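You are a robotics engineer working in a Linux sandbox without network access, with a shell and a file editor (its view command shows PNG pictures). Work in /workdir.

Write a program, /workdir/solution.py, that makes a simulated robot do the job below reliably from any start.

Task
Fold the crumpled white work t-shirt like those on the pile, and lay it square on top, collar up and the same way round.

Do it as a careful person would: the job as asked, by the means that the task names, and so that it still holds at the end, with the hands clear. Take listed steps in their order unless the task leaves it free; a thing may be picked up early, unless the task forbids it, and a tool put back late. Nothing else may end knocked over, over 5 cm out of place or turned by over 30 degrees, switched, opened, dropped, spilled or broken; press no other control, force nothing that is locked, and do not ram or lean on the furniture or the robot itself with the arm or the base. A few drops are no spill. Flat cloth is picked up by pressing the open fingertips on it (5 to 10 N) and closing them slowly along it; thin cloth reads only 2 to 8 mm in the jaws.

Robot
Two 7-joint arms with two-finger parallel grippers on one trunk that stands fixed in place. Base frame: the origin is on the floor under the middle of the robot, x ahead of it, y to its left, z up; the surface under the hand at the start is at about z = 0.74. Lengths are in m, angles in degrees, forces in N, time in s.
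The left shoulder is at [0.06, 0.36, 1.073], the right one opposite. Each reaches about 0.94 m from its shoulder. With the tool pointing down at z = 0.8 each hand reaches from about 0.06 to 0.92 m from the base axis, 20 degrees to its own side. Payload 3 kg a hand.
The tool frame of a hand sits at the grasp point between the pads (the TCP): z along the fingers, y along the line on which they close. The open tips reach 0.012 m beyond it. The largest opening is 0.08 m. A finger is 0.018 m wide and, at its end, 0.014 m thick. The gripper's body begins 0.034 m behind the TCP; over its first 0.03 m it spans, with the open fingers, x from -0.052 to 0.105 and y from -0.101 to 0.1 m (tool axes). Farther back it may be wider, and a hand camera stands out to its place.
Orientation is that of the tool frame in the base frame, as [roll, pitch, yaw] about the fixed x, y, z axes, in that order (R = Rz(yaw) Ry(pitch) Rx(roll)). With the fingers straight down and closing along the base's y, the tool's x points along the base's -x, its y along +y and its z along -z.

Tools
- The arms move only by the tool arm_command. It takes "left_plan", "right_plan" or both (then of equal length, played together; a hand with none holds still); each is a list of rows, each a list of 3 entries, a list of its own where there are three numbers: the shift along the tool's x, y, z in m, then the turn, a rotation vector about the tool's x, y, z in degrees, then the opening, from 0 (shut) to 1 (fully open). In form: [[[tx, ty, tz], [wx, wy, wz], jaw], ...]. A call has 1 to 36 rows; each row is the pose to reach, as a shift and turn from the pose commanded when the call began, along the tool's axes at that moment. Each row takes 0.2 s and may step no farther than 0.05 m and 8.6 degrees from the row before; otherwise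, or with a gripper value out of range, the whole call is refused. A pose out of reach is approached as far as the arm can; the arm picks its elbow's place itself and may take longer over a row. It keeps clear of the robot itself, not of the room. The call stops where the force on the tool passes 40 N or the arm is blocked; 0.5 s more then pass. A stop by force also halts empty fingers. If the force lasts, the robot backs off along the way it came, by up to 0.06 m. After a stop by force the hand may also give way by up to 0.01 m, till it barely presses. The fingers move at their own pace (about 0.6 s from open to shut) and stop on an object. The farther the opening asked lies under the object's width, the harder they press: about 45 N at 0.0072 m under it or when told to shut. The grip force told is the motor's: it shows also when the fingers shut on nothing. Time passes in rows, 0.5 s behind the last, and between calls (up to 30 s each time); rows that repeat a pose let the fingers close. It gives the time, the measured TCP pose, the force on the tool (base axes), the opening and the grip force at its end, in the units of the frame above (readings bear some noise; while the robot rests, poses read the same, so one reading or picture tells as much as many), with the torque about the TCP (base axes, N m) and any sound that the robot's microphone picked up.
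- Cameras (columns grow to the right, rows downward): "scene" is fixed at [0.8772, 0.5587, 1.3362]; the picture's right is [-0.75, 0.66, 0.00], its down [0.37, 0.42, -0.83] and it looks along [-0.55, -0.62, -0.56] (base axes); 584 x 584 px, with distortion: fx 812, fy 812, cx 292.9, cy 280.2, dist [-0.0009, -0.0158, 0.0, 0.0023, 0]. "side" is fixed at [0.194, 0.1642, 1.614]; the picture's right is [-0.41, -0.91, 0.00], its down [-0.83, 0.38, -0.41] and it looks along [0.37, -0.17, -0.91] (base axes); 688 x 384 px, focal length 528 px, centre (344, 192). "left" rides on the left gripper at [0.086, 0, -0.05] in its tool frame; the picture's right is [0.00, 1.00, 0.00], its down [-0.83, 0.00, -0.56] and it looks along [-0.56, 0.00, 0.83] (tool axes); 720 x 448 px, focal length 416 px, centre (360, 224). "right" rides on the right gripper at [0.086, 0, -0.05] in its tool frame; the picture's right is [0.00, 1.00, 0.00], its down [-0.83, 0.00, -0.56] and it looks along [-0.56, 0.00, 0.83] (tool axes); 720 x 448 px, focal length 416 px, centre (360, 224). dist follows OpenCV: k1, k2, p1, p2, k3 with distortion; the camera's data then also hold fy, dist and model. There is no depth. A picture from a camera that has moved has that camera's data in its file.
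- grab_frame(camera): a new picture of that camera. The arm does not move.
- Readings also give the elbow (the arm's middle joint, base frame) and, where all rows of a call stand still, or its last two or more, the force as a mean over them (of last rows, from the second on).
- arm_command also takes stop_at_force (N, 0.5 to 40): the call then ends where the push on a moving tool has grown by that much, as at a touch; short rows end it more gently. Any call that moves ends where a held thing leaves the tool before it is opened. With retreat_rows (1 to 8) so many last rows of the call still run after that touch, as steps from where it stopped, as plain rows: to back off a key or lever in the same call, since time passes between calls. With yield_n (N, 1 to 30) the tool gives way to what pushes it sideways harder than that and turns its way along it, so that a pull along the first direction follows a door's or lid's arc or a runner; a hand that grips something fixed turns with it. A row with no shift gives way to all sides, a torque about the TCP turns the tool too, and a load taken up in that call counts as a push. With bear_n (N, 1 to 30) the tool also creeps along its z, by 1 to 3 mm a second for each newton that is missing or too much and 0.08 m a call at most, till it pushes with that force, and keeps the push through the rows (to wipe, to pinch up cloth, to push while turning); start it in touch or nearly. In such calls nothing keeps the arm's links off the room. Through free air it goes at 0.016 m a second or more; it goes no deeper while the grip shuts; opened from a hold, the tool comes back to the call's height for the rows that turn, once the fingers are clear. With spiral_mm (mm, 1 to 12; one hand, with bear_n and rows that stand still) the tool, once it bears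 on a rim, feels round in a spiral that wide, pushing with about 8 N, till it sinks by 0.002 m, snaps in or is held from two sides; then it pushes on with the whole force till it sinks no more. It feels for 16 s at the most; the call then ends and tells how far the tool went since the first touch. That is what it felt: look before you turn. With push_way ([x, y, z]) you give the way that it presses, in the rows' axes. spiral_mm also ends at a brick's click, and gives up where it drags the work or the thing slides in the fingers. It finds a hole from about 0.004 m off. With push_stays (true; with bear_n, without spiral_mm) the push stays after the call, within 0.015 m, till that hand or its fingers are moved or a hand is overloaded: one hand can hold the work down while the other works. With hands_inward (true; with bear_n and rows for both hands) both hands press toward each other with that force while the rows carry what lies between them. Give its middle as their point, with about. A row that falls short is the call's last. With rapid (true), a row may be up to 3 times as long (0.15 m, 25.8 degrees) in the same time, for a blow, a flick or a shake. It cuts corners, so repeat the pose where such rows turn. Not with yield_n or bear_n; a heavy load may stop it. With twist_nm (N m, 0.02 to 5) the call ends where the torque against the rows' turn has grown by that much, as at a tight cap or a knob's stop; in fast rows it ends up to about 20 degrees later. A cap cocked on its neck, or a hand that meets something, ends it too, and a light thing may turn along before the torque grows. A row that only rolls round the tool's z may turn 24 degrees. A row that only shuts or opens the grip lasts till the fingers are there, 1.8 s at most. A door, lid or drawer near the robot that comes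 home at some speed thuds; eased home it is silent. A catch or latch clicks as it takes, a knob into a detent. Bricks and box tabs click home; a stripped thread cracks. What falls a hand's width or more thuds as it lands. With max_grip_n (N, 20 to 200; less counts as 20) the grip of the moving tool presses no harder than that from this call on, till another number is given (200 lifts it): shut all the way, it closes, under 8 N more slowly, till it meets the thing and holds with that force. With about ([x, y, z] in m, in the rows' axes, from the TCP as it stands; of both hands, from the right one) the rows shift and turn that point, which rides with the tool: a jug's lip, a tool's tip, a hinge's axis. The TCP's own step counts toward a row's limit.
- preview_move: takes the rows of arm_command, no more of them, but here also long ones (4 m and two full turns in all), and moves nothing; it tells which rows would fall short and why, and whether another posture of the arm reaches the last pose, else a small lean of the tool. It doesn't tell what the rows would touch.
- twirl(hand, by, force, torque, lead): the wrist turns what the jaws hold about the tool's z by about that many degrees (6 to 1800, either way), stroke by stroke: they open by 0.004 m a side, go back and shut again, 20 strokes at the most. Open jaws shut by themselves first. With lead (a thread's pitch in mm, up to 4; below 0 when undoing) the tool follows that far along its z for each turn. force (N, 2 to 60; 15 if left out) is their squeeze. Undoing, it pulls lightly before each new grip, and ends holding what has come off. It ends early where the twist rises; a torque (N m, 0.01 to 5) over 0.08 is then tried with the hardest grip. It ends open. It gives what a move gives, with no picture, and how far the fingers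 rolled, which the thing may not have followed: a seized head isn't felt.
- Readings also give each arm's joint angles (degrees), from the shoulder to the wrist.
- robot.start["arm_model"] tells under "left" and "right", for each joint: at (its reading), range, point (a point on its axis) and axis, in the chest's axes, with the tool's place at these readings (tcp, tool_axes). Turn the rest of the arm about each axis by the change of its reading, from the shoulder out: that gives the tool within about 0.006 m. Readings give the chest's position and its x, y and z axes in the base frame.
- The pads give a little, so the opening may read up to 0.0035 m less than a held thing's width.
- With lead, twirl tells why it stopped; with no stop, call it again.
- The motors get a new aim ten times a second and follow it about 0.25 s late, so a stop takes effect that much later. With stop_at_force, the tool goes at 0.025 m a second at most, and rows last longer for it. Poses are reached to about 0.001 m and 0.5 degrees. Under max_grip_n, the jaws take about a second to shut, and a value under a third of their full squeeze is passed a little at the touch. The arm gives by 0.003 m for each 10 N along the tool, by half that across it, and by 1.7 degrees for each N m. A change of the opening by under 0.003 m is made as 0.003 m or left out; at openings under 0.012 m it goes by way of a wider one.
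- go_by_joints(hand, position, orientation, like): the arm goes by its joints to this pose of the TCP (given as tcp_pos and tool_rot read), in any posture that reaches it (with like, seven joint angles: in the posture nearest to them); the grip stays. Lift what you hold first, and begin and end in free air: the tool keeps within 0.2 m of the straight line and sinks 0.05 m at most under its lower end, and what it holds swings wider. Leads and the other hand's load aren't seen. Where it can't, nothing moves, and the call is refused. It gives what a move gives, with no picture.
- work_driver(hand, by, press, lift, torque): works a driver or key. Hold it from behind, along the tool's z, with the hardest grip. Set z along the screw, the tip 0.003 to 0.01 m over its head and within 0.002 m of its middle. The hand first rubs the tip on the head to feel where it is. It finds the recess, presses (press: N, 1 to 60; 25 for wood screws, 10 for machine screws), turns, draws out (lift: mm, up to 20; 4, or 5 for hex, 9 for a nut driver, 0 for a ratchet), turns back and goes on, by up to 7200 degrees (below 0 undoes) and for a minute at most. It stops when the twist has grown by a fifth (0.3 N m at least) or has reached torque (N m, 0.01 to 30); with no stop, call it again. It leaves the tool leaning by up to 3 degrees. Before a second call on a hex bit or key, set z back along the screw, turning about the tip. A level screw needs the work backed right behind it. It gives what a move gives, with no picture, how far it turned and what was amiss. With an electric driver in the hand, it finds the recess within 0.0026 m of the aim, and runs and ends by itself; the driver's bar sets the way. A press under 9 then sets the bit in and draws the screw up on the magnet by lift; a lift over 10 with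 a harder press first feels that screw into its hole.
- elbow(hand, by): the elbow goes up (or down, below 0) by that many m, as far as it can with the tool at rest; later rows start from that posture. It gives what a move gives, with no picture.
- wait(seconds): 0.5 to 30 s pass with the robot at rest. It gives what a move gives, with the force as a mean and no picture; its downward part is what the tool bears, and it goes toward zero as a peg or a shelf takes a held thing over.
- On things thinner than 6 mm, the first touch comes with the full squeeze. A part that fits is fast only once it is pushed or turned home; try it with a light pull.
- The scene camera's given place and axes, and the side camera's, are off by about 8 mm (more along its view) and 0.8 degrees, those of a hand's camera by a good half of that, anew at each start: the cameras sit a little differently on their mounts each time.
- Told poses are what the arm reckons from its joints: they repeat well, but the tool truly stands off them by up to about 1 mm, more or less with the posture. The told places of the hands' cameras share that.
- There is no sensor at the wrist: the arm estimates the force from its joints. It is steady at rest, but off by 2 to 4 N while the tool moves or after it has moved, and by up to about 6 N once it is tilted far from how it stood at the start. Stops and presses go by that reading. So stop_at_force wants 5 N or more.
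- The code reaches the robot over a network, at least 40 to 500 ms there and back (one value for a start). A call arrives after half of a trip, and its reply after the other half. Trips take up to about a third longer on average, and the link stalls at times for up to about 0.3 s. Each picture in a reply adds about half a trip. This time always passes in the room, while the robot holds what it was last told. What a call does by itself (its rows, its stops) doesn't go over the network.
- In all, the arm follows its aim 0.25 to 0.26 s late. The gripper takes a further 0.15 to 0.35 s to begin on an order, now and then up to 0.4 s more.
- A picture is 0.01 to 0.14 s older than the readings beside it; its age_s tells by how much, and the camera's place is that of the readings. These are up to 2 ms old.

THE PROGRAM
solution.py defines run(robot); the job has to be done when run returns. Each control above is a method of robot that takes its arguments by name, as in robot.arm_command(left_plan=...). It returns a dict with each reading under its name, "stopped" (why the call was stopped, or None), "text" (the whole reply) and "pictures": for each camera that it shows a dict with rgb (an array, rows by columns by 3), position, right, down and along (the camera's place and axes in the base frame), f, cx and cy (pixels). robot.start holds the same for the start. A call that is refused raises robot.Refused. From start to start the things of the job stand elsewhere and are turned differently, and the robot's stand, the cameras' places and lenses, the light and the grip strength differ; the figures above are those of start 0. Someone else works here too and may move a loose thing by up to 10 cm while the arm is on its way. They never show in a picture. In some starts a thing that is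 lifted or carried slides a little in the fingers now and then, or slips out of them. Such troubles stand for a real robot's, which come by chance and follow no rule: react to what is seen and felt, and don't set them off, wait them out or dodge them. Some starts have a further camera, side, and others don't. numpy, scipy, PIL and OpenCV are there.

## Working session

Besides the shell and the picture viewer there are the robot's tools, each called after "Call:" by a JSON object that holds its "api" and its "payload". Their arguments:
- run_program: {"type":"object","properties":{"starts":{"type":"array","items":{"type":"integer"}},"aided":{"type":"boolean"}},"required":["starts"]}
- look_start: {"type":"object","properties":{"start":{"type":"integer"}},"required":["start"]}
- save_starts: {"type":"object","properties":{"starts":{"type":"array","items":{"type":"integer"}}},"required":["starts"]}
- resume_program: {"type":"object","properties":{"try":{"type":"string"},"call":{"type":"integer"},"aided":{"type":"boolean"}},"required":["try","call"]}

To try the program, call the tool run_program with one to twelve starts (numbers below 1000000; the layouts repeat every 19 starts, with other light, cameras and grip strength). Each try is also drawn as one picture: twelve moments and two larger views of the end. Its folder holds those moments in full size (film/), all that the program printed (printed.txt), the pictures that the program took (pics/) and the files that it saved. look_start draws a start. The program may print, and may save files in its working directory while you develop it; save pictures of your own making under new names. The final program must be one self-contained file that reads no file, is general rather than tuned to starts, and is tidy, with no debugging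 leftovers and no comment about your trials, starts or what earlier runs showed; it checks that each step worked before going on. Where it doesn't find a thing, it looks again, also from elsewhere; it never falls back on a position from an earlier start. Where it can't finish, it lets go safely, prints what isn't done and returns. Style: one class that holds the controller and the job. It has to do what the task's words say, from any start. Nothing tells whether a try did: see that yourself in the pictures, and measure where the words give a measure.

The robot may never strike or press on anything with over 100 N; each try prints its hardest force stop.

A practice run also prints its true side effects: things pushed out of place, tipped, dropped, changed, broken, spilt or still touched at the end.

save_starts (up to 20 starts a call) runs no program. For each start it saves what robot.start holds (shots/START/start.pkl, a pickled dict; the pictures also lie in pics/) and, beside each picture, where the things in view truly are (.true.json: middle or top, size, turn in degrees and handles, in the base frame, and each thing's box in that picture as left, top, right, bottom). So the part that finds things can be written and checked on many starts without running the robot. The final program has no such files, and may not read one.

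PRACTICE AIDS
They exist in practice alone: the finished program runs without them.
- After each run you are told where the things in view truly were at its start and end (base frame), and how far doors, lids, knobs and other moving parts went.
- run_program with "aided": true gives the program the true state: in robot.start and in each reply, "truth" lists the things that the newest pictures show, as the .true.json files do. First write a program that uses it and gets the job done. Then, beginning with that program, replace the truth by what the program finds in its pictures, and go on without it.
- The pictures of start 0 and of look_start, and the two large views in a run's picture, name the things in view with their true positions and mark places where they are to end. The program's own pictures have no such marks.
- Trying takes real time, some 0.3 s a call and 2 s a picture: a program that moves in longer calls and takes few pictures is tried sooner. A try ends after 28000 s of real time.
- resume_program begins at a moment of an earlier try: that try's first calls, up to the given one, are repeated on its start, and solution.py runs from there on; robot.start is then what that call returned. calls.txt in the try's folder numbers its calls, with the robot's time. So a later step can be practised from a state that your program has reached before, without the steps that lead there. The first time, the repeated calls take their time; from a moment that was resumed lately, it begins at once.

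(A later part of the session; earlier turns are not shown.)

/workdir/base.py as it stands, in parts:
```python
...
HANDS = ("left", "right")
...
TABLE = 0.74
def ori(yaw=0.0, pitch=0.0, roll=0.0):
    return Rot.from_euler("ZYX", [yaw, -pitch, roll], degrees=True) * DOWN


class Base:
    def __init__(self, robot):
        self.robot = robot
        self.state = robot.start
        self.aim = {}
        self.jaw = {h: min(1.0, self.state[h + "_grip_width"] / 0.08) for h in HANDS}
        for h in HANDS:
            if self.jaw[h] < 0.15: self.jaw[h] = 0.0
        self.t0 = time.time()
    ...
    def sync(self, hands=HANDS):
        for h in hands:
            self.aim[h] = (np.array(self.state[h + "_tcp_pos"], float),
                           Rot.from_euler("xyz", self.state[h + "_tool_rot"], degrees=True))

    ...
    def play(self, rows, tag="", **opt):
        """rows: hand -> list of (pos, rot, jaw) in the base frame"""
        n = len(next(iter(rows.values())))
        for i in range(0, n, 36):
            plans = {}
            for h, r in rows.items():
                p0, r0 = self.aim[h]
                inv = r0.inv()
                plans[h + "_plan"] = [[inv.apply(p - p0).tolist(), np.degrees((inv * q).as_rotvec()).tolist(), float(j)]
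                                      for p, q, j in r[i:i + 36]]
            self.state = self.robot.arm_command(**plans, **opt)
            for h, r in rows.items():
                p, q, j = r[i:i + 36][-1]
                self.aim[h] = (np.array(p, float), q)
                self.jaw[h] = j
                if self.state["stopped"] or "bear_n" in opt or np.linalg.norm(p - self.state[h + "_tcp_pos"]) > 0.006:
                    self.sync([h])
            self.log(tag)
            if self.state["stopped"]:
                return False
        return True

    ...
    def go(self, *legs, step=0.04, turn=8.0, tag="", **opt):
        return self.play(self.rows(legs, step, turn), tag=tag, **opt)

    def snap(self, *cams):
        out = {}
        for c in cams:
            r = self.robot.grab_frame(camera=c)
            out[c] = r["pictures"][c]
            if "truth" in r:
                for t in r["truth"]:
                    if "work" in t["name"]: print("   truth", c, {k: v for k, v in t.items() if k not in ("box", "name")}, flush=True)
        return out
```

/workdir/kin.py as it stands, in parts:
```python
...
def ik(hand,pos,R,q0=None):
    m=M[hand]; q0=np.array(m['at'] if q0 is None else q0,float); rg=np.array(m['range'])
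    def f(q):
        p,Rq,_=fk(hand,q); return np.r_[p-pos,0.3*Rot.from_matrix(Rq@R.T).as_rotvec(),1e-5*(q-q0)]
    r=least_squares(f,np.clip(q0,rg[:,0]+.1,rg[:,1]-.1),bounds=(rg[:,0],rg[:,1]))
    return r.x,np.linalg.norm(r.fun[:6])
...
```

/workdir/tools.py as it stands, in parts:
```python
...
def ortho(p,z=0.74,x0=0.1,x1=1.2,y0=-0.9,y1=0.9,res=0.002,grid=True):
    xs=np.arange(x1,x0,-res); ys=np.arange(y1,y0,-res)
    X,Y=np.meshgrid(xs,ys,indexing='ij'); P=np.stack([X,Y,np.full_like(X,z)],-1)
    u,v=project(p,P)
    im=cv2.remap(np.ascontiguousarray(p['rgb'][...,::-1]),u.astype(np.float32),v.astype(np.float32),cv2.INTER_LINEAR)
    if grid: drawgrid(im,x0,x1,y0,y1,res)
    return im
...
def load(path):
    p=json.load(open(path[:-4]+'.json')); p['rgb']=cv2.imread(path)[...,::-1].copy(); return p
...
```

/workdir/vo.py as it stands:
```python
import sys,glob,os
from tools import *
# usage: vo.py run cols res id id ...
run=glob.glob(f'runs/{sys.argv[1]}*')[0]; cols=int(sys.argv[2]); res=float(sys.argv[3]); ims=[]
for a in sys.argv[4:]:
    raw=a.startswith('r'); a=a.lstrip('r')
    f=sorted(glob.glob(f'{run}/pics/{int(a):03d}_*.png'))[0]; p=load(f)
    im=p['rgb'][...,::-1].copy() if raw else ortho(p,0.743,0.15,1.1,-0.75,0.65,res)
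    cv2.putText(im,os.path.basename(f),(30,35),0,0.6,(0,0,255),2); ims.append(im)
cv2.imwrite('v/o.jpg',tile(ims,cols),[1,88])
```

View /workdir/v/o.jpg

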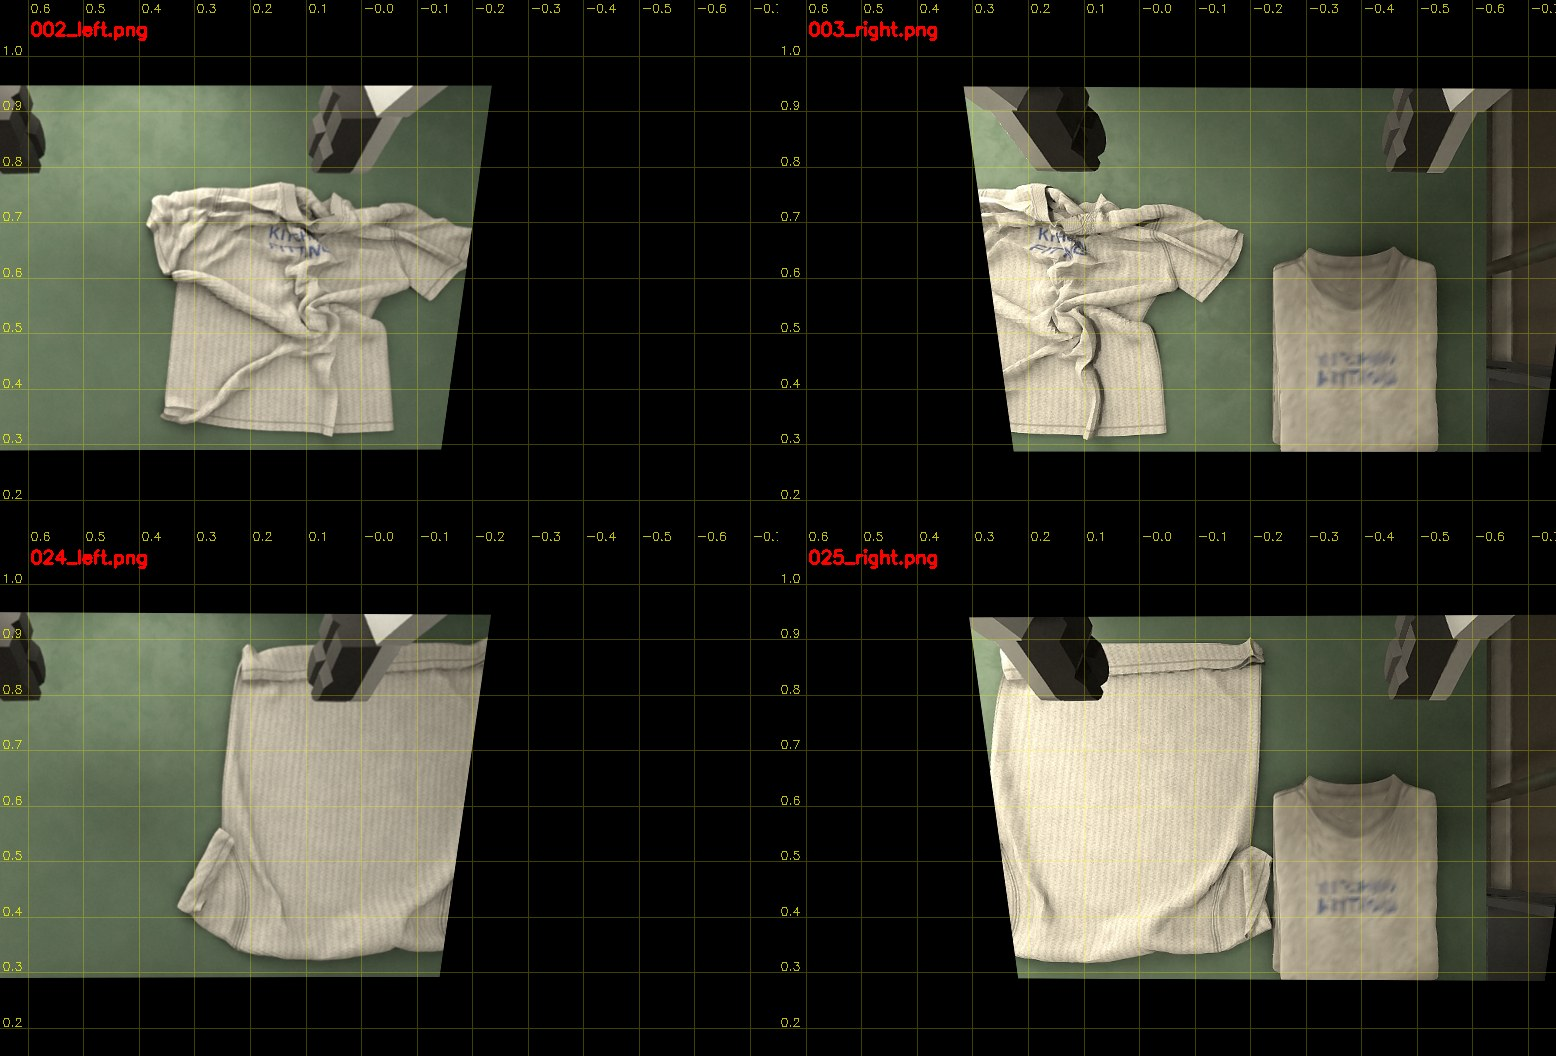

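```bash
cd /workdir; python3 vo.py 002 3 0.0018 r10 r11 r13 r16 r17 r26; grep truth runs/002_start0/printed.txt | cut -c1-420 | sed -n '2,9p'
```

```text
   truth left {'centre': [0.578, 0.126, 0.752], 'corners': [[0.322, -0.059, 0.742], [0.678, -0.199, 0.742], [0.743, 0.37, 0.749], [0.347, 0.364, 0.742]], 'top_z': 0.794, 'own_corners': [[0.347, 0.364, 0.742], [0.322, -0.059, 0.742], [0.681, -0.191, 0.757], [0.73, 0.374, 0.741]], 'lies_open': 0.55, 'neck': [0.73, 0.104, 0.745]}
   truth right {'centre': [0.578, 0.126, 0.752], 'corners': [[0.322, -0.059, 0.742], [0.678, -0.199, 0.742], [0.743, 0.37, 0.749], [0.347, 0.364, 0.742]], 'top_z': 0.794, 'own_corners': [[0.347, 0.364, 0.742], [0.322, -0.059, 0.742], [0.681, -0.191, 0.757], [0.73, 0.374, 0.741]], 'lies_open': 0.55, 'neck': [0.73, 0.104, 0.745]}
   truth side {'centre': [0.578, 0.126, 0.752], 'corners': [[0.322, -0.059, 0.742], [0.678, -0.199, 0.742], [0.743, 0.37, 0.749], [0.347, 0.364, 0.742]], 'top_z': 0.794, 'own_corners': [[0.347, 0.364, 0.742], [0.322, -0.059, 0.742], [0.681, -0.191, 0.757], [0.73, 0.374, 0.741]], 'lies_open': 0.55, 'neck': [0.73, 0.104, 0.745]}
   truth left {'centre': [0.577, 0.127, 0.751], 'corners': [[0.326, -0.046, 0.742], [0.678, -0.199, 0.742], [0.743, 0.37, 0.749], [0.326, 0.352, 0.743]], 'top_z': 0.794, 'own_corners': [[0.326, 0.352, 0.743], [0.326, -0.046, 0.742], [0.681, -0.191, 0.757], [0.73, 0.374, 0.741]], 'lies_open': 0.55, 'neck': [0.73, 0.104, 0.745]}
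   truth right {'centre': [0.577, 0.127, 0.751], 'corners': [[0.326, -0.046, 0.742], [0.678, -0.199, 0.742], [0.743, 0.37, 0.749], [0.326, 0.352, 0.743]], 'top_z': 0.794, 'own_corners': [[0.326, 0.352, 0.743], [0.326, -0.046, 0.742], [0.681, -0.191, 0.757], [0.73, 0.374, 0.741]], 'lies_open': 0.55, 'neck': [0.73, 0.104, 0.745]}
   truth left {'centre': [0.575, 0.127, 0.753], 'corners': [[0.326, -0.045, 0.774], [0.678, -0.199, 0.742], [0.743, 0.37, 0.749], [0.334, 0.357, 0.786]], 'top_z': 0.8, 'own_corners': [[0.328, 0.351, 0.777], [0.326, -0.045, 0.774], [0.681, -0.191, 0.757], [0.73, 0.374, 0.741]], 'lies_open': 0.56, 'neck': [0.73, 0.104, 0.745]}
   truth scene {'centre': [0.575, 0.127, 0.753], 'corners': [[0.326, -0.045, 0.774], [0.678, -0.199, 0.742], [0.743, 0.37, 0.749], [0.334, 0.357, 0.786]], 'top_z': 0.8, 'own_corners': [[0.328, 0.351, 0.777], [0.326, -0.045, 0.774], [0.681, -0.191, 0.757], [0.73, 0.374, 0.741]], 'lies_open': 0.56, 'neck': [0.73, 0.104, 0.745]}
   truth scene {'centre': [0.568, 0.014, 1.125], 'corners': [[0.501, 0.22, 1.428], [0.535, -0.231, 1.421], [0.641, -0.232, 0.919], [0.626, 0.27, 0.926]], 'top_z': 1.452, 'own_corners': [[0.502, 0.215, 1.417], [0.535, -0.231, 1.421], [0.581, -0.251, 0.909], [0.568, 0.261, 0.937]], 'lies_open': 0.14, 'neck': [0.564, 0.035, 0.818]}
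```

View /workdir/v/o.jpg

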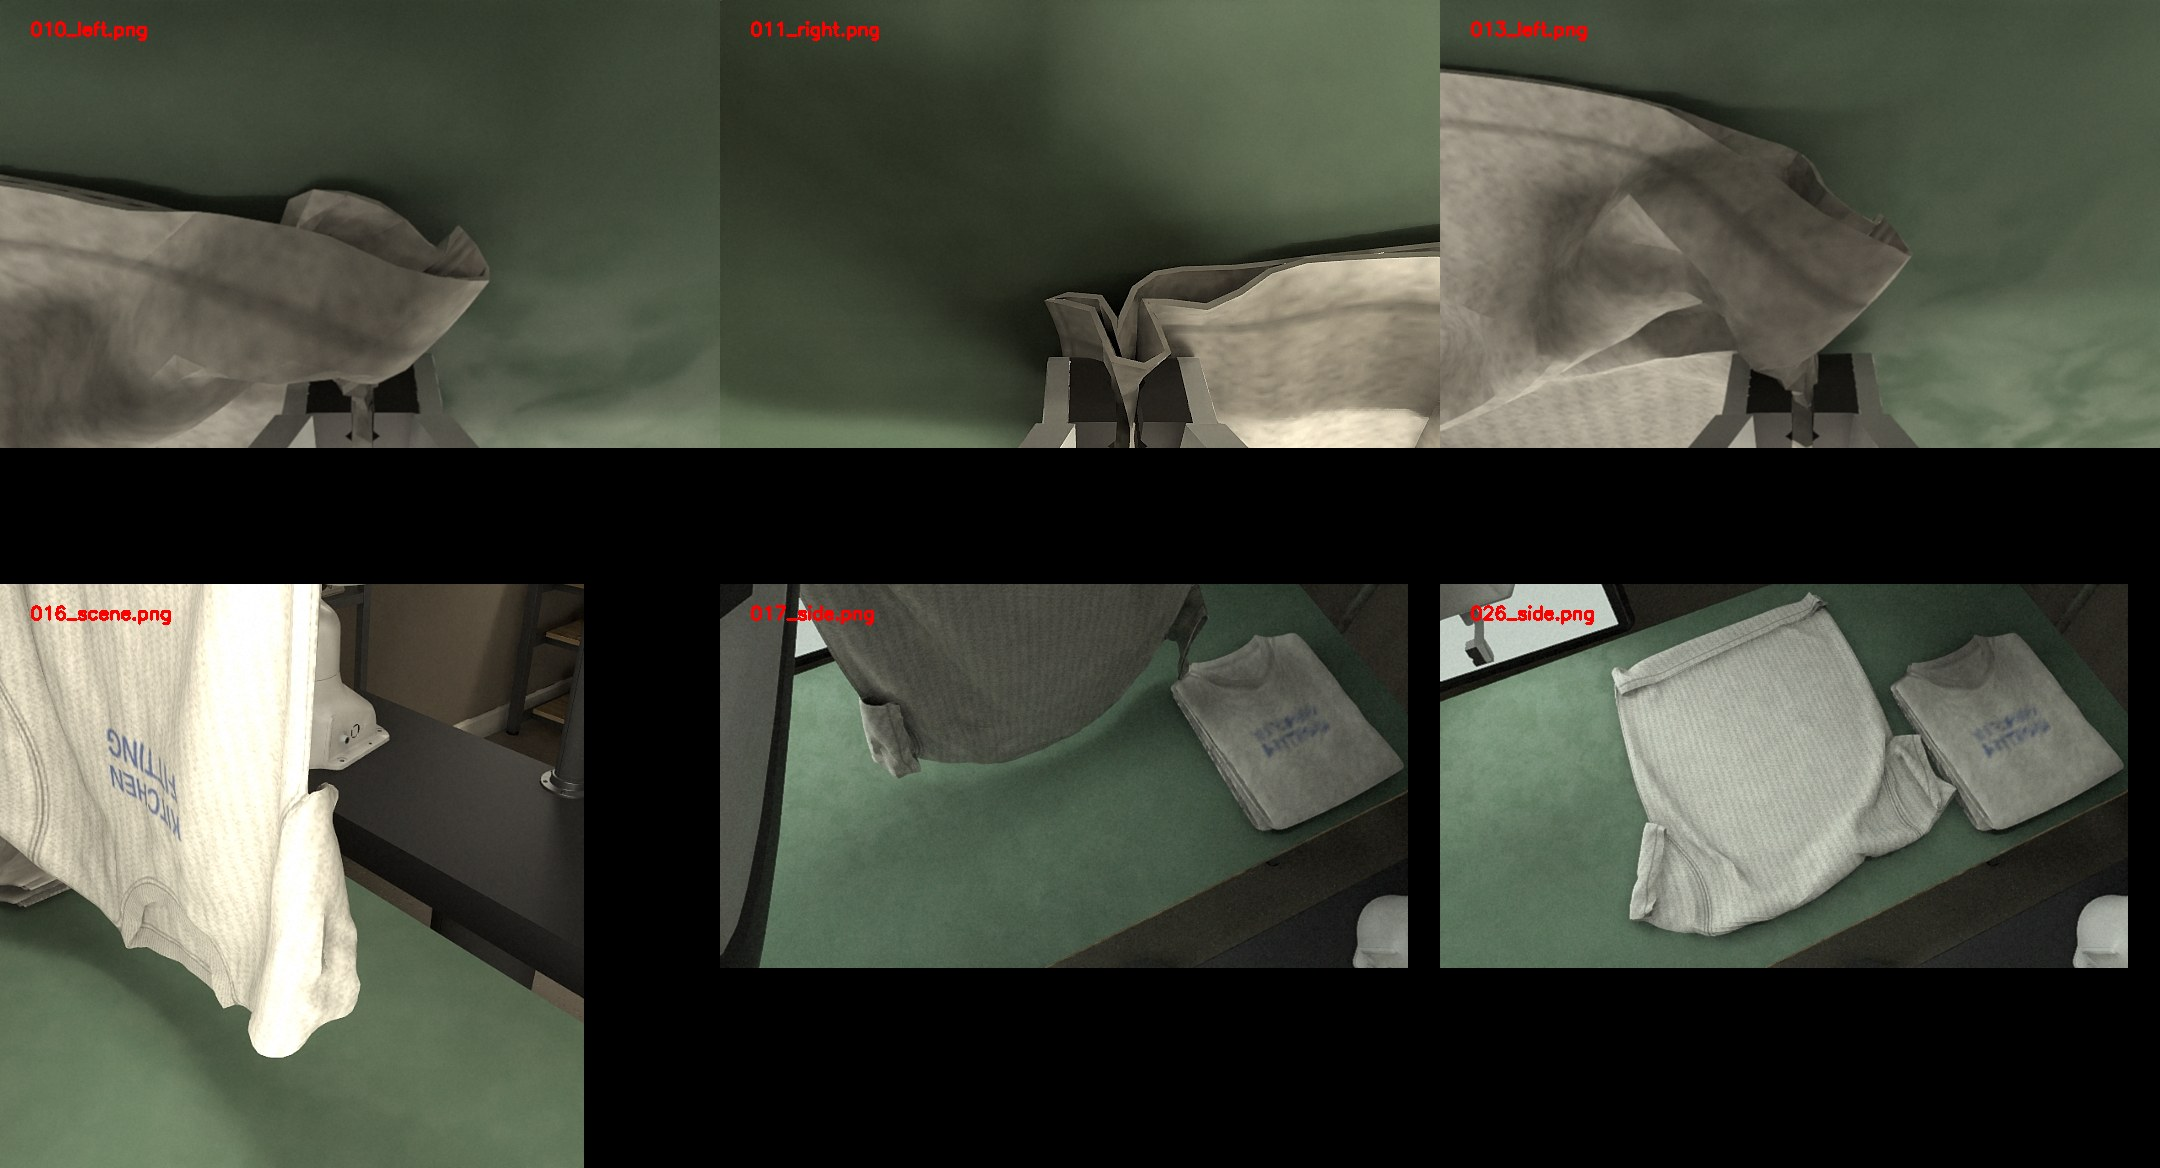

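```bash
cd /workdir; python3 - <<'E'
from tools import *
p=load('runs/002_start0/pics/002_left.png'); q=load('runs/002_start0/pics/003_right.png')
a=ortho(p,0.748,0.29,0.82,-0.25,0.42,0.0007); b=ortho(q,0.748,0.29,0.82,-0.25,0.2,0.0007)
cv2.imwrite('v/o.jpg',np.hstack([a,b]))
E
```

```text
(no output)
```

View /workdir/v/o.jpg

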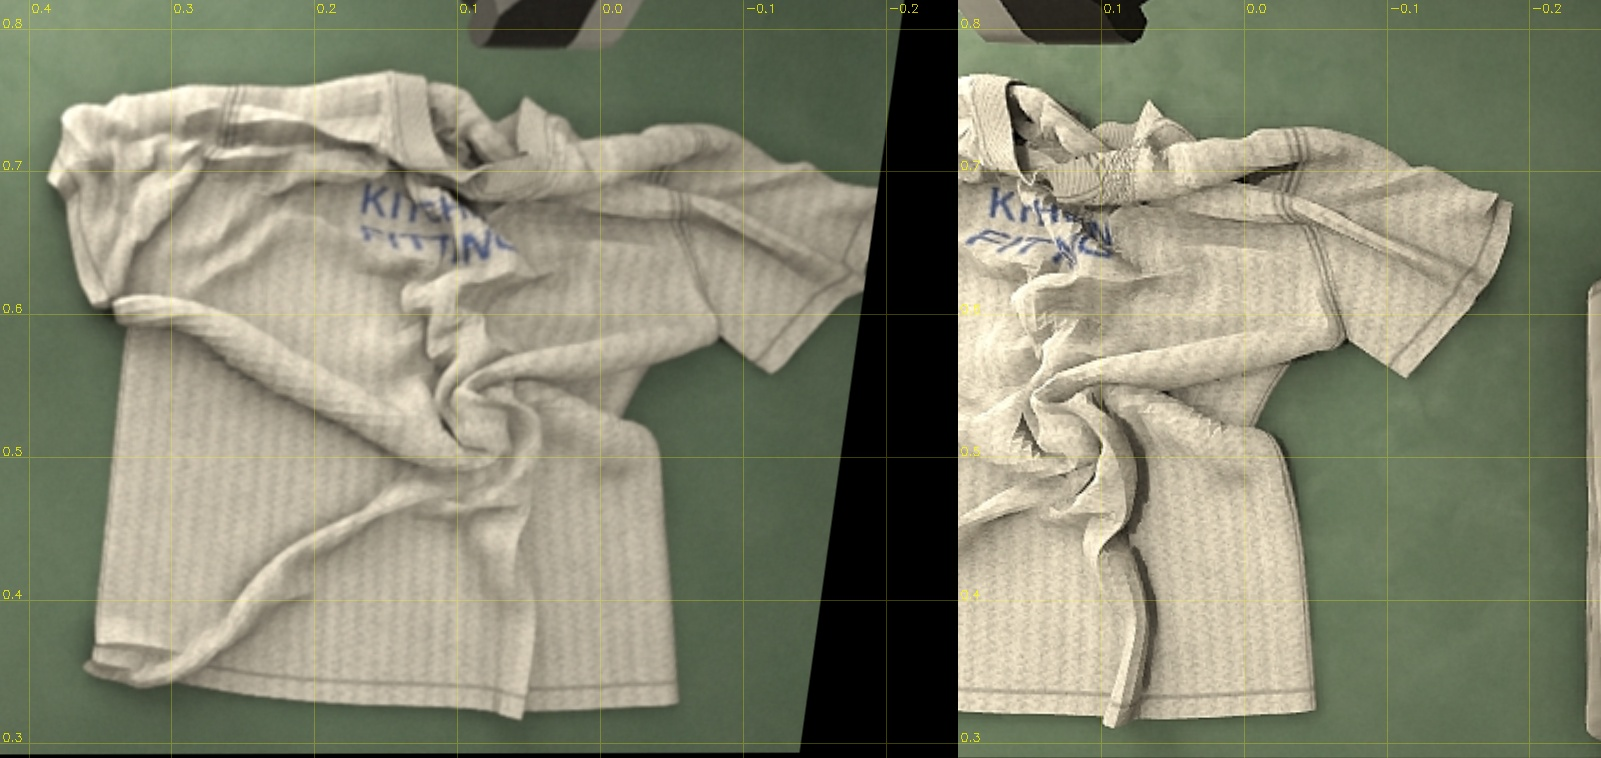

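```bash
cd /workdir; python3 - <<'E'
s=open('base.py').read()
s=s.replace('''                if self.state["stopped"] or "bear_n" in opt or np.linalg.norm(p - self.state[h + "_tcp_pos"]) > 0.006:
                    self.sync([h])
''','''                self.sync([h])
                if np.degrees((self.aim[h][1].inv() * q).magnitude()) < 1.5:
                    self.aim[h] = (self.aim[h][0], q)
''')
s=s.replace('''            if "truth" in r:
                for t in r["truth"]:
                    if "work" in t["name"]: print(''','''            if "truth" in r:
                for t in r["truth"]:
                    if "work" in t["name"]: self.truth = t
                    if "work" in t["name"] and c == cams[0]: print(''')
s=s.replace('''class Base:''','''SHOULDER = {"left": np.array([0.06, 0.36, 1.073]), "right": np.array([0.06, -0.36, 1.073])}


def leaned(hand, pos, yaw, most=70):
    pos = np.array(pos, float)
    out = pos - SHOULDER[hand]
    out[2] = 0
    out /= np.linalg.norm(out)
    axis = np.cross(out, [0, 0, 1])
    for tilt in range(0, most + 1):
        rot = Rot.from_rotvec(axis * np.radians(tilt)) * ori(yaw)
        z = rot.apply([0, 0, 1])
        d = pos - 0.207 * z - SHOULDER[hand]
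        along = d @ z
        if np.hypot(along, np.sqrt(d @ d - along ** 2) - 0.088) < 0.70:
            break
    return rot


def at(hand, x, y, h, yaw, jaw=None, most=70):
    p = np.array([x, y, TABLE + h])
    return (p, leaned(hand, p, yaw, most), jaw)


class Base:''')
s+='''
    def survey(self):
        self.go({"left": ([0.56, 0.28, 1.31], ori(0, -25), 1), "right": ([0.56, -0.18, 1.31], ori(0, -25), 1)}, step=0.12, turn=20, rapid=True, tag="survey")
        return self.snap("left", "right")

    def pinch(self, pts, jaw=0.55, force=7, h=0.018):
        """pts: hand -> (x, y, yaw)"""
        self.go({k: at(k, x, y, 0.09, yaw, jaw, 25) for k, (x, y, yaw) in pts.items()}, step=0.12, turn=20, rapid=True, tag="over")
        self.go({k: at(k, x, y, h, yaw, jaw, 25) for k, (x, y, yaw) in pts.items()}, step=0.03, tag="down")
        legs = [{**{k: () for k in pts}, "n": 5}]
        legs += [{k: (None, None, j) for k in pts} for j in (jaw * 0.67, jaw * 0.36, 0)] + [{"n": 1}]
        self.go(*legs, bear_n=force, tag="pinch")

    def release(self, hands=HANDS, jaw=0.4, away=None):
        self.go({k: (None, None, jaw) for k in hands},
                {k: (self.aim[k][0] + [0, 0, 0.08] + (0 if away is None else np.array(away[k])),) for k in hands}, step=0.03, tag="release")
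'''
open('base.py','w').write(s)
E
cat > exp.py <<'E'

REF = np.array([[0.347, 0.364], [0.322, -0.059], [0.681, -0.191], [0.73, 0.374]])
def frame(b):
    t = [t for t in b.robot.start["truth"] if "work" in t["name"]][0]
    c = np.array(t["own_corners"])[:, :2]
    A = REF - REF.mean(0); B = c - c.mean(0)
    a = np.arctan2((A[:, 0] * B[:, 1] - A[:, 1] * B[:, 0]).sum(), (A * B).sum())
    R = np.array([[np.cos(a), -np.sin(a)], [np.sin(a), np.cos(a)]])
    return lambda x, y, yaw: (*(R @ (np.array([x, y]) - REF.mean(0)) + c.mean(0)), yaw + np.degrees(a))

def up(b, dz):
    return {k: (b.aim[k][0] + [0, 0, dz],) for k in HANDS}

def side_hold(b, tip):
    T = frame(b)
    if tip:
        b.pinch({"left": T(0.345, -0.048, 0), "right": T(0.667, -0.176, 163)})
        dh, ry, span, w = 0.095, 65, 0.49, 0.10
    else:
        b.pinch({"left": T(0.345, 0.035, 0), "right": T(0.705, 0.005, 180)})
        dh, ry, span, w = 0.0, 90, 0.55, 0.0
    b.snap("left", "right")
    yl = 0.42; yr = yl - span
    def both(x, h, s=0.0, xr=None, hr=None):
        return {"left": at("left", x, yl - s, h, -90), "right": at("right", x if xr is None else xr, yr + s, h + dh if hr is None else hr, ry)}
    top = 0.53 + w
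    b.go(up(b, 0.1), both(0.5, top, 0.02), tag="lift")
    b.snap("scene", "side")
    for s in (0.01, 0.0):
        b.go({**both(0.5, top, s), "n": 2}, tag="spread")
    b.go(both(0.45, top), both(0.55, top), both(0.55, top), both(0.42, top), both(0.42, top), both(0.5, top), step=0.14, turn=20, rapid=True, tag="shake")
    b.snap("scene", "side", "left", "right")
    b.go(both(0.30, top), tag="back")
    if tip:
        b.go(both(0.70, 0.30), both(0.78, 0.10), both(0.68, 0.022, 0, 0.59, 0.027), step=0.03, tag="lay")
    else:
        b.go(both(0.79, 0.06), both(0.80, 0.02), step=0.03, tag="lay")
    b.release()
    b.survey(); b.snap("side", "scene")
    c = np.array(b.truth["own_corners"])
    hem = min(c[:2], key=lambda p: p[0]); slv = min(c[2:], key=lambda p: p[0])
    print("hem", hem, "sleeve", slv)
    if slv[2] < 0.735: 
        print("sleeve hangs"); return
    X2 = hem[0] + 0.10
    hy = hem[1] - 0.025; sy = slv[1] + 0.02
    b.pinch({"left": (hem[0] + 0.008, hy, -90), "right": (slv[0] + 0.012, sy, 115)})
    b.snap("left", "right")
    rl = X2 - hem[0] - 0.008; rr = X2 - slv[0] - 0.012
    legs = [{"left": at("left", X2 - rl * np.cos(a), hy, 0.02 + 0.75 * rl * np.sin(a), -90),
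             "right": at("right", X2 - rr * np.cos(a), sy, 0.022 + 0.75 * rr * np.sin(a), 115 - 50 * a / np.pi)} for a in np.linspace(0, np.pi, 7)[1:]]
    b.go(*legs, step=0.03, tag="fold")
    b.release()
    b.survey(); b.snap("side", "scene")

def cross_first(b):
    T = frame(b)
    b.pinch({"left": T(0.352, 0.335, -90), "right": T(0.333, -0.032, 90)})
    b.snap("left", "right")
    yc = -0.03
    def both(x, h, s=0.21):
        return {"left": at("left", x, yc + s, h, -90), "right": at("right", x, yc - s, h, 90)}
    b.go(up(b, 0.1), both(0.5, 0.72), tag="lift")
    b.go(both(0.45, .72), both(0.55, .72), both(0.55, .72), both(0.42, .72), both(0.42, .72), both(0.5, .72), step=0.14, turn=20, rapid=True, tag="shake")
    b.snap("scene", "side")
    b.go(both(0.25, 0.70), tag="back")
    b.go(both(0.74, 0.29), both(0.76, 0.20), both(0.62, 0.12), both(0.50, 0.025), step=0.03, tag="lay")
    b.release()
    b.survey(); b.snap("side", "scene")
    c = np.array(b.truth["own_corners"]); neck = b.truth["neck"]
    xf = neck[0] + 0.33
    for sgn in (-1, 1):
        slv = max(c[2:], key=lambda p: sgn * p[1])
        Y = neck[1] + sgn * 0.14
        e = yc + sgn * 0.235
        far, near = ("left", "right") if sgn > 0 else ("right", "left")
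        b.pinch({far: (xf, e, 0), near: (slv[0] + 0.02, slv[1] - sgn * 0.012, -sgn * 25)})
        b.snap("left", "right")
        rf = e - Y; rn = slv[1] - sgn * 0.012 - Y
        legs = [{far: at(far, xf, Y + rf * np.cos(a), 0.025 + 0.75 * abs(rf) * np.sin(a), 0),
                 near: at(near, slv[0] + 0.02, Y + rn * np.cos(a), 0.025 + 0.75 * abs(rn) * np.sin(a), -sgn * 25 * np.cos(a))} for a in np.linspace(0, np.pi, 7)[1:]]
        b.go(*legs, step=0.03, tag="fold")
        b.release()
        b.survey(); b.snap("side", "scene")

def run(robot):
    b = Base(robot)
    x = robot.start["left_tcp_pos"][0]
    if x == 0.5036: side_hold(b, True)
    elif x == 0.4973: side_hold(b, False)
    else: cross_first(b)
E
cat base.py exp.py > solution.py
cat > mock.py <<'E'
import pickle,json,glob,sys,numpy as np,importlib.util
from scipy.spatial.transform import Rotation as Rot
import kin
class Refused(Exception): pass
class Mock:
    Refused=Refused
    def __init__(s,n,check=True):
        s.start=pickle.load(open(f'/workdir/shots/{n}/start.pkl','rb'))
        s.start['truth']=json.load(open(f'/workdir/shots/{n}/pics/000_side.true.json'))['things']
        s.st=dict(s.start); s.check=check
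        s.p={h:(np.array(s.st[h+'_tcp_pos']),Rot.from_euler('xyz',s.st[h+'_tool_rot'],degrees=True)) for h in('left','right')}
        s.q={h:np.array(s.st[h+'_joint angles']) for h in s.p}
    def arm_command(s,left_plan=None,right_plan=None,rapid=False,**k):
        s.st=dict(s.st)
        for h,pl in(('left',left_plan),('right',right_plan)):
            if pl is None: continue
            assert 1<=len(pl)<=36
            p0,r0=s.p[h]; lp=np.zeros(3); lr=Rot.identity()
            for i,(t,w,j) in enumerate(pl):
                r=Rot.from_rotvec(np.radians(w)); m=3 if rapid else 1
                assert np.linalg.norm(np.array(t)-lp)<=0.05*m+1e-9 and np.degrees((lr.inv()*r).magnitude())<=8.6*m and 0<=j<=1,(h,i,t,w,j)
                lp=np.array(t); lr=r; P=p0+r0.apply(t); R=r0*r
                if s.check and (i%4==3 or i==len(pl)-1):
                    q,e=kin.ik(h,P,R.as_matrix(),s.q[h]); s.q[h]=q
                    if e>0.003: print('   !! short',h,i,P.round(3),round(e,3),q.round(0))
            s.p[h]=(P,R); s.st[h+'_tcp_pos']=P.round(4).tolist(); s.st[h+'_tool_rot']=R.as_euler('xyz',degrees=True).round(1).tolist(); s.st[h+'_grip_width']=max(0.004,j*0.08)
        s.st['time']+=0.2*len(left_plan or right_plan)+0.6
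        return s.st
    def grab_frame(s,camera): return s.start
if __name__=='__main__':
    spec=importlib.util.spec_from_file_location('sol','/workdir/solution.py'); m=importlib.util.module_from_spec(spec); spec.loader.exec_module(m)
    for n in sys.argv[1:]: print('START',n); m.run(Mock(int(n)))
E
python3 mock.py 9 8 3 2>&1 | grep -E "START|!!|Error|error|assert|File|lay|survey" | cut -c1-150
```

```text
START 9
[23.8 real 2] lay stop=None | l p=[0.68, 0.42, 0.762] F=[0.0, 0.0, 0.0] w=0.004 g=0.1 | r p=[0.59, -0.07, 0.767] F=[0.0, 0.0, 0.0] w=0.004 g=0.1
[26.8 real 2] survey stop=None | l p=[0.56, 0.28, 1.31] F=[0.0, 0.0, 0.0] w=0.08 g=0.1 | r p=[0.56, -0.18, 1.31] F=[0.0, 0.0, 0.0] w=0.08 g=0.1
   !! short right 3 [0.71  0.175 1.036] 0.034 [ 41.  63.  -4.  27.   0.  83. -26.]
   !! short right 6 [0.822 0.441 0.83 ] 0.21 [ 46.  83.  -0.  27.   0.  34. -69.]
   !! short right 2 [0.822 0.441 0.758] 0.222 [ 46.  88.  -0.  27.   0.  30. -69.]
   !! short right 3 [0.822 0.441 0.758] 0.222 [ 46.  88.  -0.  27.   0.  30. -69.]
   !! short right 7 [0.822 0.441 0.758] 0.222 [ 46.  88.  -0.  27.   0.  30. -69.]
   !! short right 8 [0.822 0.441 0.758] 0.222 [ 46.  88.  -0.  27.   0.  30. -69.]
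   !! short right 3 [0.796 0.441 0.688] 0.211 [ 47.  96.   3.  27.   0.   5. -65.]
   !! short right 7 [0.741 0.441 0.621] 0.218 [ 49.  99.   1.  32.   0. -10. -55.]
   !! short right 11 [0.648 0.441 0.568] 0.199 [ 54.  99.   0.  39.  -0. -16. -43.]
   !! short right 15 [0.532 0.441 0.544] 0.166 [ 60.  99.  -0.  45.  -0. -22. -30.]
   !! short right 19 [0.416 0.441 0.568] 0.115 [ 66.  99.   0.  48.  -0. -27. -17.]
   !! short right 23 [0.323 0.441 0.621] 0.06 [ 72.  99.   0.  47.  -0. -31.  -5.]
[43.4 real 3] survey stop=None | l p=[0.56, 0.28, 1.31] F=[0.0, 0.0, 0.0] w=0.08 g=0.1 | r p=[0.56, -0.18, 1.31] F=[0.0, 0.0, 0.0] w=0.08 g=0.1
START 8
   !! short right 7 [ 0.763 -0.042  0.857] 0.112 [ 71.  71. -68.  92.  90.  61. 119.]
   !! short right 8 [ 0.797 -0.026  0.83 ] 0.174 [ 50.  54. -29.  93.  90.  22. 119.]
   !! short right 2 [ 0.797 -0.026  0.758] 0.151 [ 43.  61. -19.  86.  90.  15. 119.]
   !! short right 3 [ 0.797 -0.026  0.758] 0.151 [ 43.  61. -19.  86.  90.  15. 119.]
   !! short right 7 [ 0.797 -0.026  0.758] 0.151 [ 43.  61. -19.  86.  90.  15. 119.]
   !! short right 8 [ 0.797 -0.026  0.758] 0.151 [ 43.  61. -19.  86.  90.  15. 119.]
   !! short right 3 [ 0.778 -0.032  0.884] 0.176 [ 38.  44.  -9.  98.  90.   4. 119.]
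   !! short right 7 [ 0.704 -0.053  0.987] 0.136 [ 20.  37.  10.  81. 164. -33.  62.]
   !! short right 11 [ 0.63  -0.073  1.09 ] 0.161 [ 17.  20.  15.  98. 164. -33.  88.]
   !! short right 15 [ 0.556 -0.094  1.193] 0.204 [-29.   6.  62. 110. 164. -33. 115.]
   !! short right 18 [ 0.5  -0.11  1.27] 0.254 [-103.   12.  135.  116.  164.  -33.  119.]
   !! short right 1 [ 0.5  -0.12  1.27] 0.253 [-106.   12.  138.  117.  164.  -33.  119.]
   !! short right 1 [ 0.5  -0.13  1.27] 0.251 [-110.   12.  140.  117.  164.  -33.  119.]
   !! short right 3 [ 0.42 -0.13  1.27] 0.257 [-122.   19.  155.  127.  164.  -33.  119.]
   !! short right 5 [ 0.5  -0.13  1.27] 0.251 [-110.   12.  140.  117.  164.  -33.  119.]
   !! short right 3 [ 0.34 -0.13  1.27] 0.271 [-125.   26.  161.  135.  164.  -33.  119.]
   !! short right 4 [ 0.3  -0.13  1.27] 0.281 [-125.   30.  162.  139.  164.  -33.  119.]
   !! short right 3 [ 0.385 -0.13   1.188] 0.218 [-114.   19.  147.  133.  164.  -33.  119.]
   !! short right 7 [ 0.47  -0.13   1.107] 0.168 [-65.  11.  95. 124. 164. -33. 119.]
   !! short right 11 [ 0.556 -0.13   1.025] 0.136 [ -8.  19.  36. 111. 164. -33. 119.]
   !! short right 15 [ 0.641 -0.13   0.943] 0.123 [  7.  34.  19.  95. 164. -33. 119.]
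   !! short right 19 [ 0.726 -0.13   0.861] 0.13 [ 12.  50.  12.  77. 164. -33. 119.]
   !! short right 23 [ 0.795 -0.13   0.78 ] 0.149 [ 13.  65.  10.  60. 164. -33. 117.]
   !! short right 24 [ 0.8  -0.13  0.76] 0.15 [ 13.  68.  10.  57. 164. -33. 117.]
[21.4 real 1] lay stop=None | l p=[0.8, 0.42, 0.76] F=[0.0, 0.0, 0.0] w=0.004 g=0.0 | r p=[0.8, -0.13, 0.76] F=[0.0, 0.0, 0.0] w=0.004 g=0.0
   !! short right 3 [ 0.8  -0.13  0.84] 0.16 [ 12.  58.  11.  64. 164. -33. 118.]
   !! short right 3 [ 0.608 -0.17   1.216] 0.463 [-61.  13.  69. 110. 164. -33. 119.]
   !! short right 4 [ 0.56 -0.18  1.31] 0.559 [-164.    9.  163.  117.  164.  -33.  119.]
[24.4 real 2] survey stop=None | l p=[0.56, 0.28, 1.31] F=[0.0, 0.0, 0.0] w=0.08 g=0.0 | r p=[0.56, -0.18, 1.31] F=[0.0, 0.0, 0.0] w=0.08 g=0.0
   !! short right 3 [0.695 0.13  1.036] 0.329 [-131.  -38.  164.   74.  164.  -33.  119.]
   !! short right 6 [0.797 0.363 0.83 ] 0.279 [-126.  -78.  164.   32.  164.  -20.  119.]
   !! short right 2 [0.797 0.363 0.758] 0.284 [-126.  -83.  164.   31.  164.  -16.  119.]
   !! short right 3 [0.797 0.363 0.758] 0.284 [-126.  -83.  164.   31.  164.  -16.  119.]
   !! short right 7 [0.797 0.363 0.758] 0.284 [-126.  -83.  164.   31.  164.  -16.  119.]
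   !! short right 8 [0.797 0.363 0.758] 0.284 [-126.  -83.  164.   31.  164.  -16.  119.]
   !! short right 3 [0.771 0.363 0.688] 0.239 [-128.  -90.  164.   30.  164.    8.  119.]
   !! short right 7 [0.715 0.363 0.62 ] 0.245 [-129.  -97.  164.   29.  164.   24.  119.]
   !! short right 11 [0.622 0.363 0.566] 0.279 [-125.  -99.  164.   35.  164.   32.  119.]
   !! short right 15 [0.505 0.363 0.543] 0.326 [-118.  -93.  164.   55.  164.   48.  119.]
   !! short right 19 [0.388 0.363 0.566] 0.378 [-109.  -77.  164.   86.  164.   64.  119.]
   !! short right 23 [0.323 0.363 0.599] 0.427 [-104.  -62.  164.   96.  164.   39.  119.]
   !! short right 27 [0.276 0.363 0.635] 0.457 [-103.  -83.  164.   42.  164.  -33.  119.]
   !! short right 31 [0.233 0.363 0.707] 0.485 [-99. -63. 164.  68. 164. -33. 119.]
   !! short right 33 [0.213 0.363 0.762] 0.502 [-98. -55. 164.  75. 164. -33. 119.]
   !! short right 3 [0.213 0.363 0.842] 0.494 [-98. -45. 164.  81. 164. -33. 119.]
   !! short right 3 [0.411 0.053 1.109] 0.481 [-41.  37.  72. 115. 164. -33. 119.]
   !! short right 6 [ 0.56 -0.18  1.31] 0.559 [-164.    9.  163.  117.  164.  -33.  119.]
[40.8 real 2] survey stop=None | l p=[0.56, 0.28, 1.31] F=[0.0, 0.0, 0.0] w=0.08 g=0.0 | r p=[0.56, -0.18, 1.31] F=[0.0, 0.0, 0.0] w=0.08 g=0.0
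START 3
[21.2 real 1] lay stop=None | l p=[0.54, 0.18, 0.7967] F=[0.0, 0.0, 0.0] w=0.004 g=0.0 | r p=[0.54, -0.24, 0.7967] F=[0.0, 0.0, 0.0] w=0.004 g=0.1
[22.2 real 1] lay stop=None | l p=[0.5, 0.18, 0.765] F=[0.0, 0.0, 0.0] w=0.004 g=0.0 | r p=[0.5, -0.24, 0.765] F=[0.0, 0.0, 0.0] w=0.004 g=0.1
[25.2 real 1] survey stop=None | l p=[0.56, 0.28, 1.31] F=[0.0, 0.0, 0.0] w=0.08 g=0.0 | r p=[0.56, -0.18, 1.31] F=[0.0, 0.0, 0.0] w=0.08 g=0.1
   !! short left 6 [ 0.689 -0.379  0.83 ] 0.083 [50. 83. -0. 27.  0. 40. 75.]
   !! short right 6 [ 1.049 -0.265  0.83 ] 0.104 [ 6. 83. -0. 27.  0. 38.  5.]
   !! short left 2 [ 0.689 -0.379  0.758] 0.095 [50. 88. -0. 27.  0. 35. 75.]
   !! short right 2 [ 1.049 -0.265  0.758] 0.117 [ 6. 88. -0. 27.  0. 34.  5.]
   !! short left 3 [ 0.689 -0.379  0.758] 0.095 [50. 88. -0. 27.  0. 35. 75.]
   !! short left 7 [ 0.689 -0.379  0.758] 0.095 [50. 88. -0. 27.  0. 35. 75.]
   !! short left 8 [ 0.689 -0.379  0.758] 0.095 [50. 88. -0. 27.  0. 35. 75.]
   !! short right 3 [ 1.049 -0.265  0.758] 0.117 [ 6. 88. -0. 27.  0. 34.  5.]
   !! short right 7 [ 1.049 -0.265  0.758] 0.117 [ 6. 88. -0. 27.  0. 34.  5.]
   !! short right 8 [ 1.049 -0.265  0.758] 0.117 [ 6. 88. -0. 27.  0. 34.  5.]
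   !! short left 3 [ 0.689 -0.366  0.798] 0.055 [49. 92. -1. 27.  0.  7. 73.]
   !! short left 7 [ 0.689 -0.325  0.845] 0.025 [47. 94. -0. 27.  0. -9. 63.]
   !! short left 11 [ 0.689 -0.272  0.865] 0.015 [ 42.  99.  50.   6. -50.  30.  52.]
   !! short left 15 [ 0.689 -0.212  0.867] 0.01 [ 39.  93.  78.   6. -79.  66.  40.]
   !! short left 19 [ 0.689 -0.13   0.832] 0.01 [ 34.  93.  86.   6. -86.  84.  22.]
   !! short left 22 [ 0.689 -0.093  0.765] 0.011 [ 32.  98.  88.   6. -89.  83.  13.]
   !! short right 3 [ 1.049 -0.262  0.77 ] 0.095 [ 6. 93.  0. 27.  0.  6.  6.]
   !! short right 7 [ 1.049 -0.254  0.781] 0.104 [ 6. 96. -0. 27. -0. -8.  6.]
   !! short right 11 [ 1.049 -0.243  0.785] 0.104 [ 7. 95. -0. 27. -0. -8.  7.]
   !! short right 15 [ 1.049 -0.231  0.786] 0.105 [ 7. 95. -0. 27. -0. -7.  8.]
   !! short right 19 [ 1.049 -0.214  0.778] 0.11 [ 8. 96. -0. 27.  0. -8.  8.]
   !! short right 22 [ 1.049 -0.207  0.765] 0.116 [ 9. 96. -0. 27. -0. -8.  9.]
   !! short left 3 [ 0.689 -0.093  0.845] 0.017 [ 32.  91.  90.   6. -90.  90.  13.]
   !! short right 3 [ 1.049 -0.207  0.845] 0.091 [ 9. 92. -0. 27. -0. -5.  9.]
   !! short left 3 [0.603 0.156 1.155] 0.063 [ 15.  63. 100.   6. -90. 141.  17.]
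   !! short left 5 [0.56 0.28 1.31] 0.016 [  2.  49. 105.   6. -90. 158.  18.]
[39.2 real 2] survey stop=None | l p=[0.56, 0.28, 1.31] F=[0.0, 0.0, 0.0] w=0.08 g=0.0 | r p=[0.56, -0.18, 1.31] F=[0.0, 0.0, 0.0] w=0.08 g=0.1
   !! short left 3 [0.886 0.23  0.99 ] 0.006 [ 7. 67.  5. 27. -3. 77.  9.]
   !! short left 5 [1.049 0.205 0.83 ] 0.111 [ 9. 83. -0. 27.  0. 38.  9.]
   !! short left 2 [1.049 0.205 0.758] 0.124 [ 9. 88. -0. 27.  0. 34.  9.]
   !! short left 3 [1.049 0.205 0.758] 0.124 [ 9. 88. -0. 27.  0. 34.  9.]
   !! short left 7 [1.049 0.205 0.758] 0.124 [ 9. 88. -0. 27.  0. 34.  9.]
   !! short left 8 [1.049 0.205 0.758] 0.124 [ 9. 88. -0. 27.  0. 34.  9.]
   !! short left 3 [1.049 0.191 0.803] 0.095 [10. 91.  0. 27.  0.  8.  9.]
   !! short left 7 [1.049 0.144 0.855] 0.099 [12. 91. -0. 27.  0. -4. 12.]
   !! short left 11 [1.049 0.044 0.886] 0.116 [18. 88. -0. 27.  0. -1. 18.]
   !! short left 15 [ 1.049 -0.056  0.855] 0.157 [23. 89. -0. 27.  0. -1. 23.]
   !! short left 19 [ 1.049 -0.11   0.785] 0.196 [25. 93. -0. 27.  0. -3. 25.]
   !! short left 20 [ 1.049 -0.117  0.765] 0.205 [26. 94. -0. 27.  0. -3. 26.]
   !! short left 3 [ 1.049 -0.117  0.845] 0.183 [26. 89. -0. 27.  0. -1. 26.]
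[52.8 real 3] survey stop=None | l p=[0.56, 0.28, 1.31] F=[0.0, 0.0, 0.0] w=0.08 g=0.0 | r p=[0.56, -0.18, 1.31] F=[0.0, 0.0, 0.0] w=0.08 g=0.1
```

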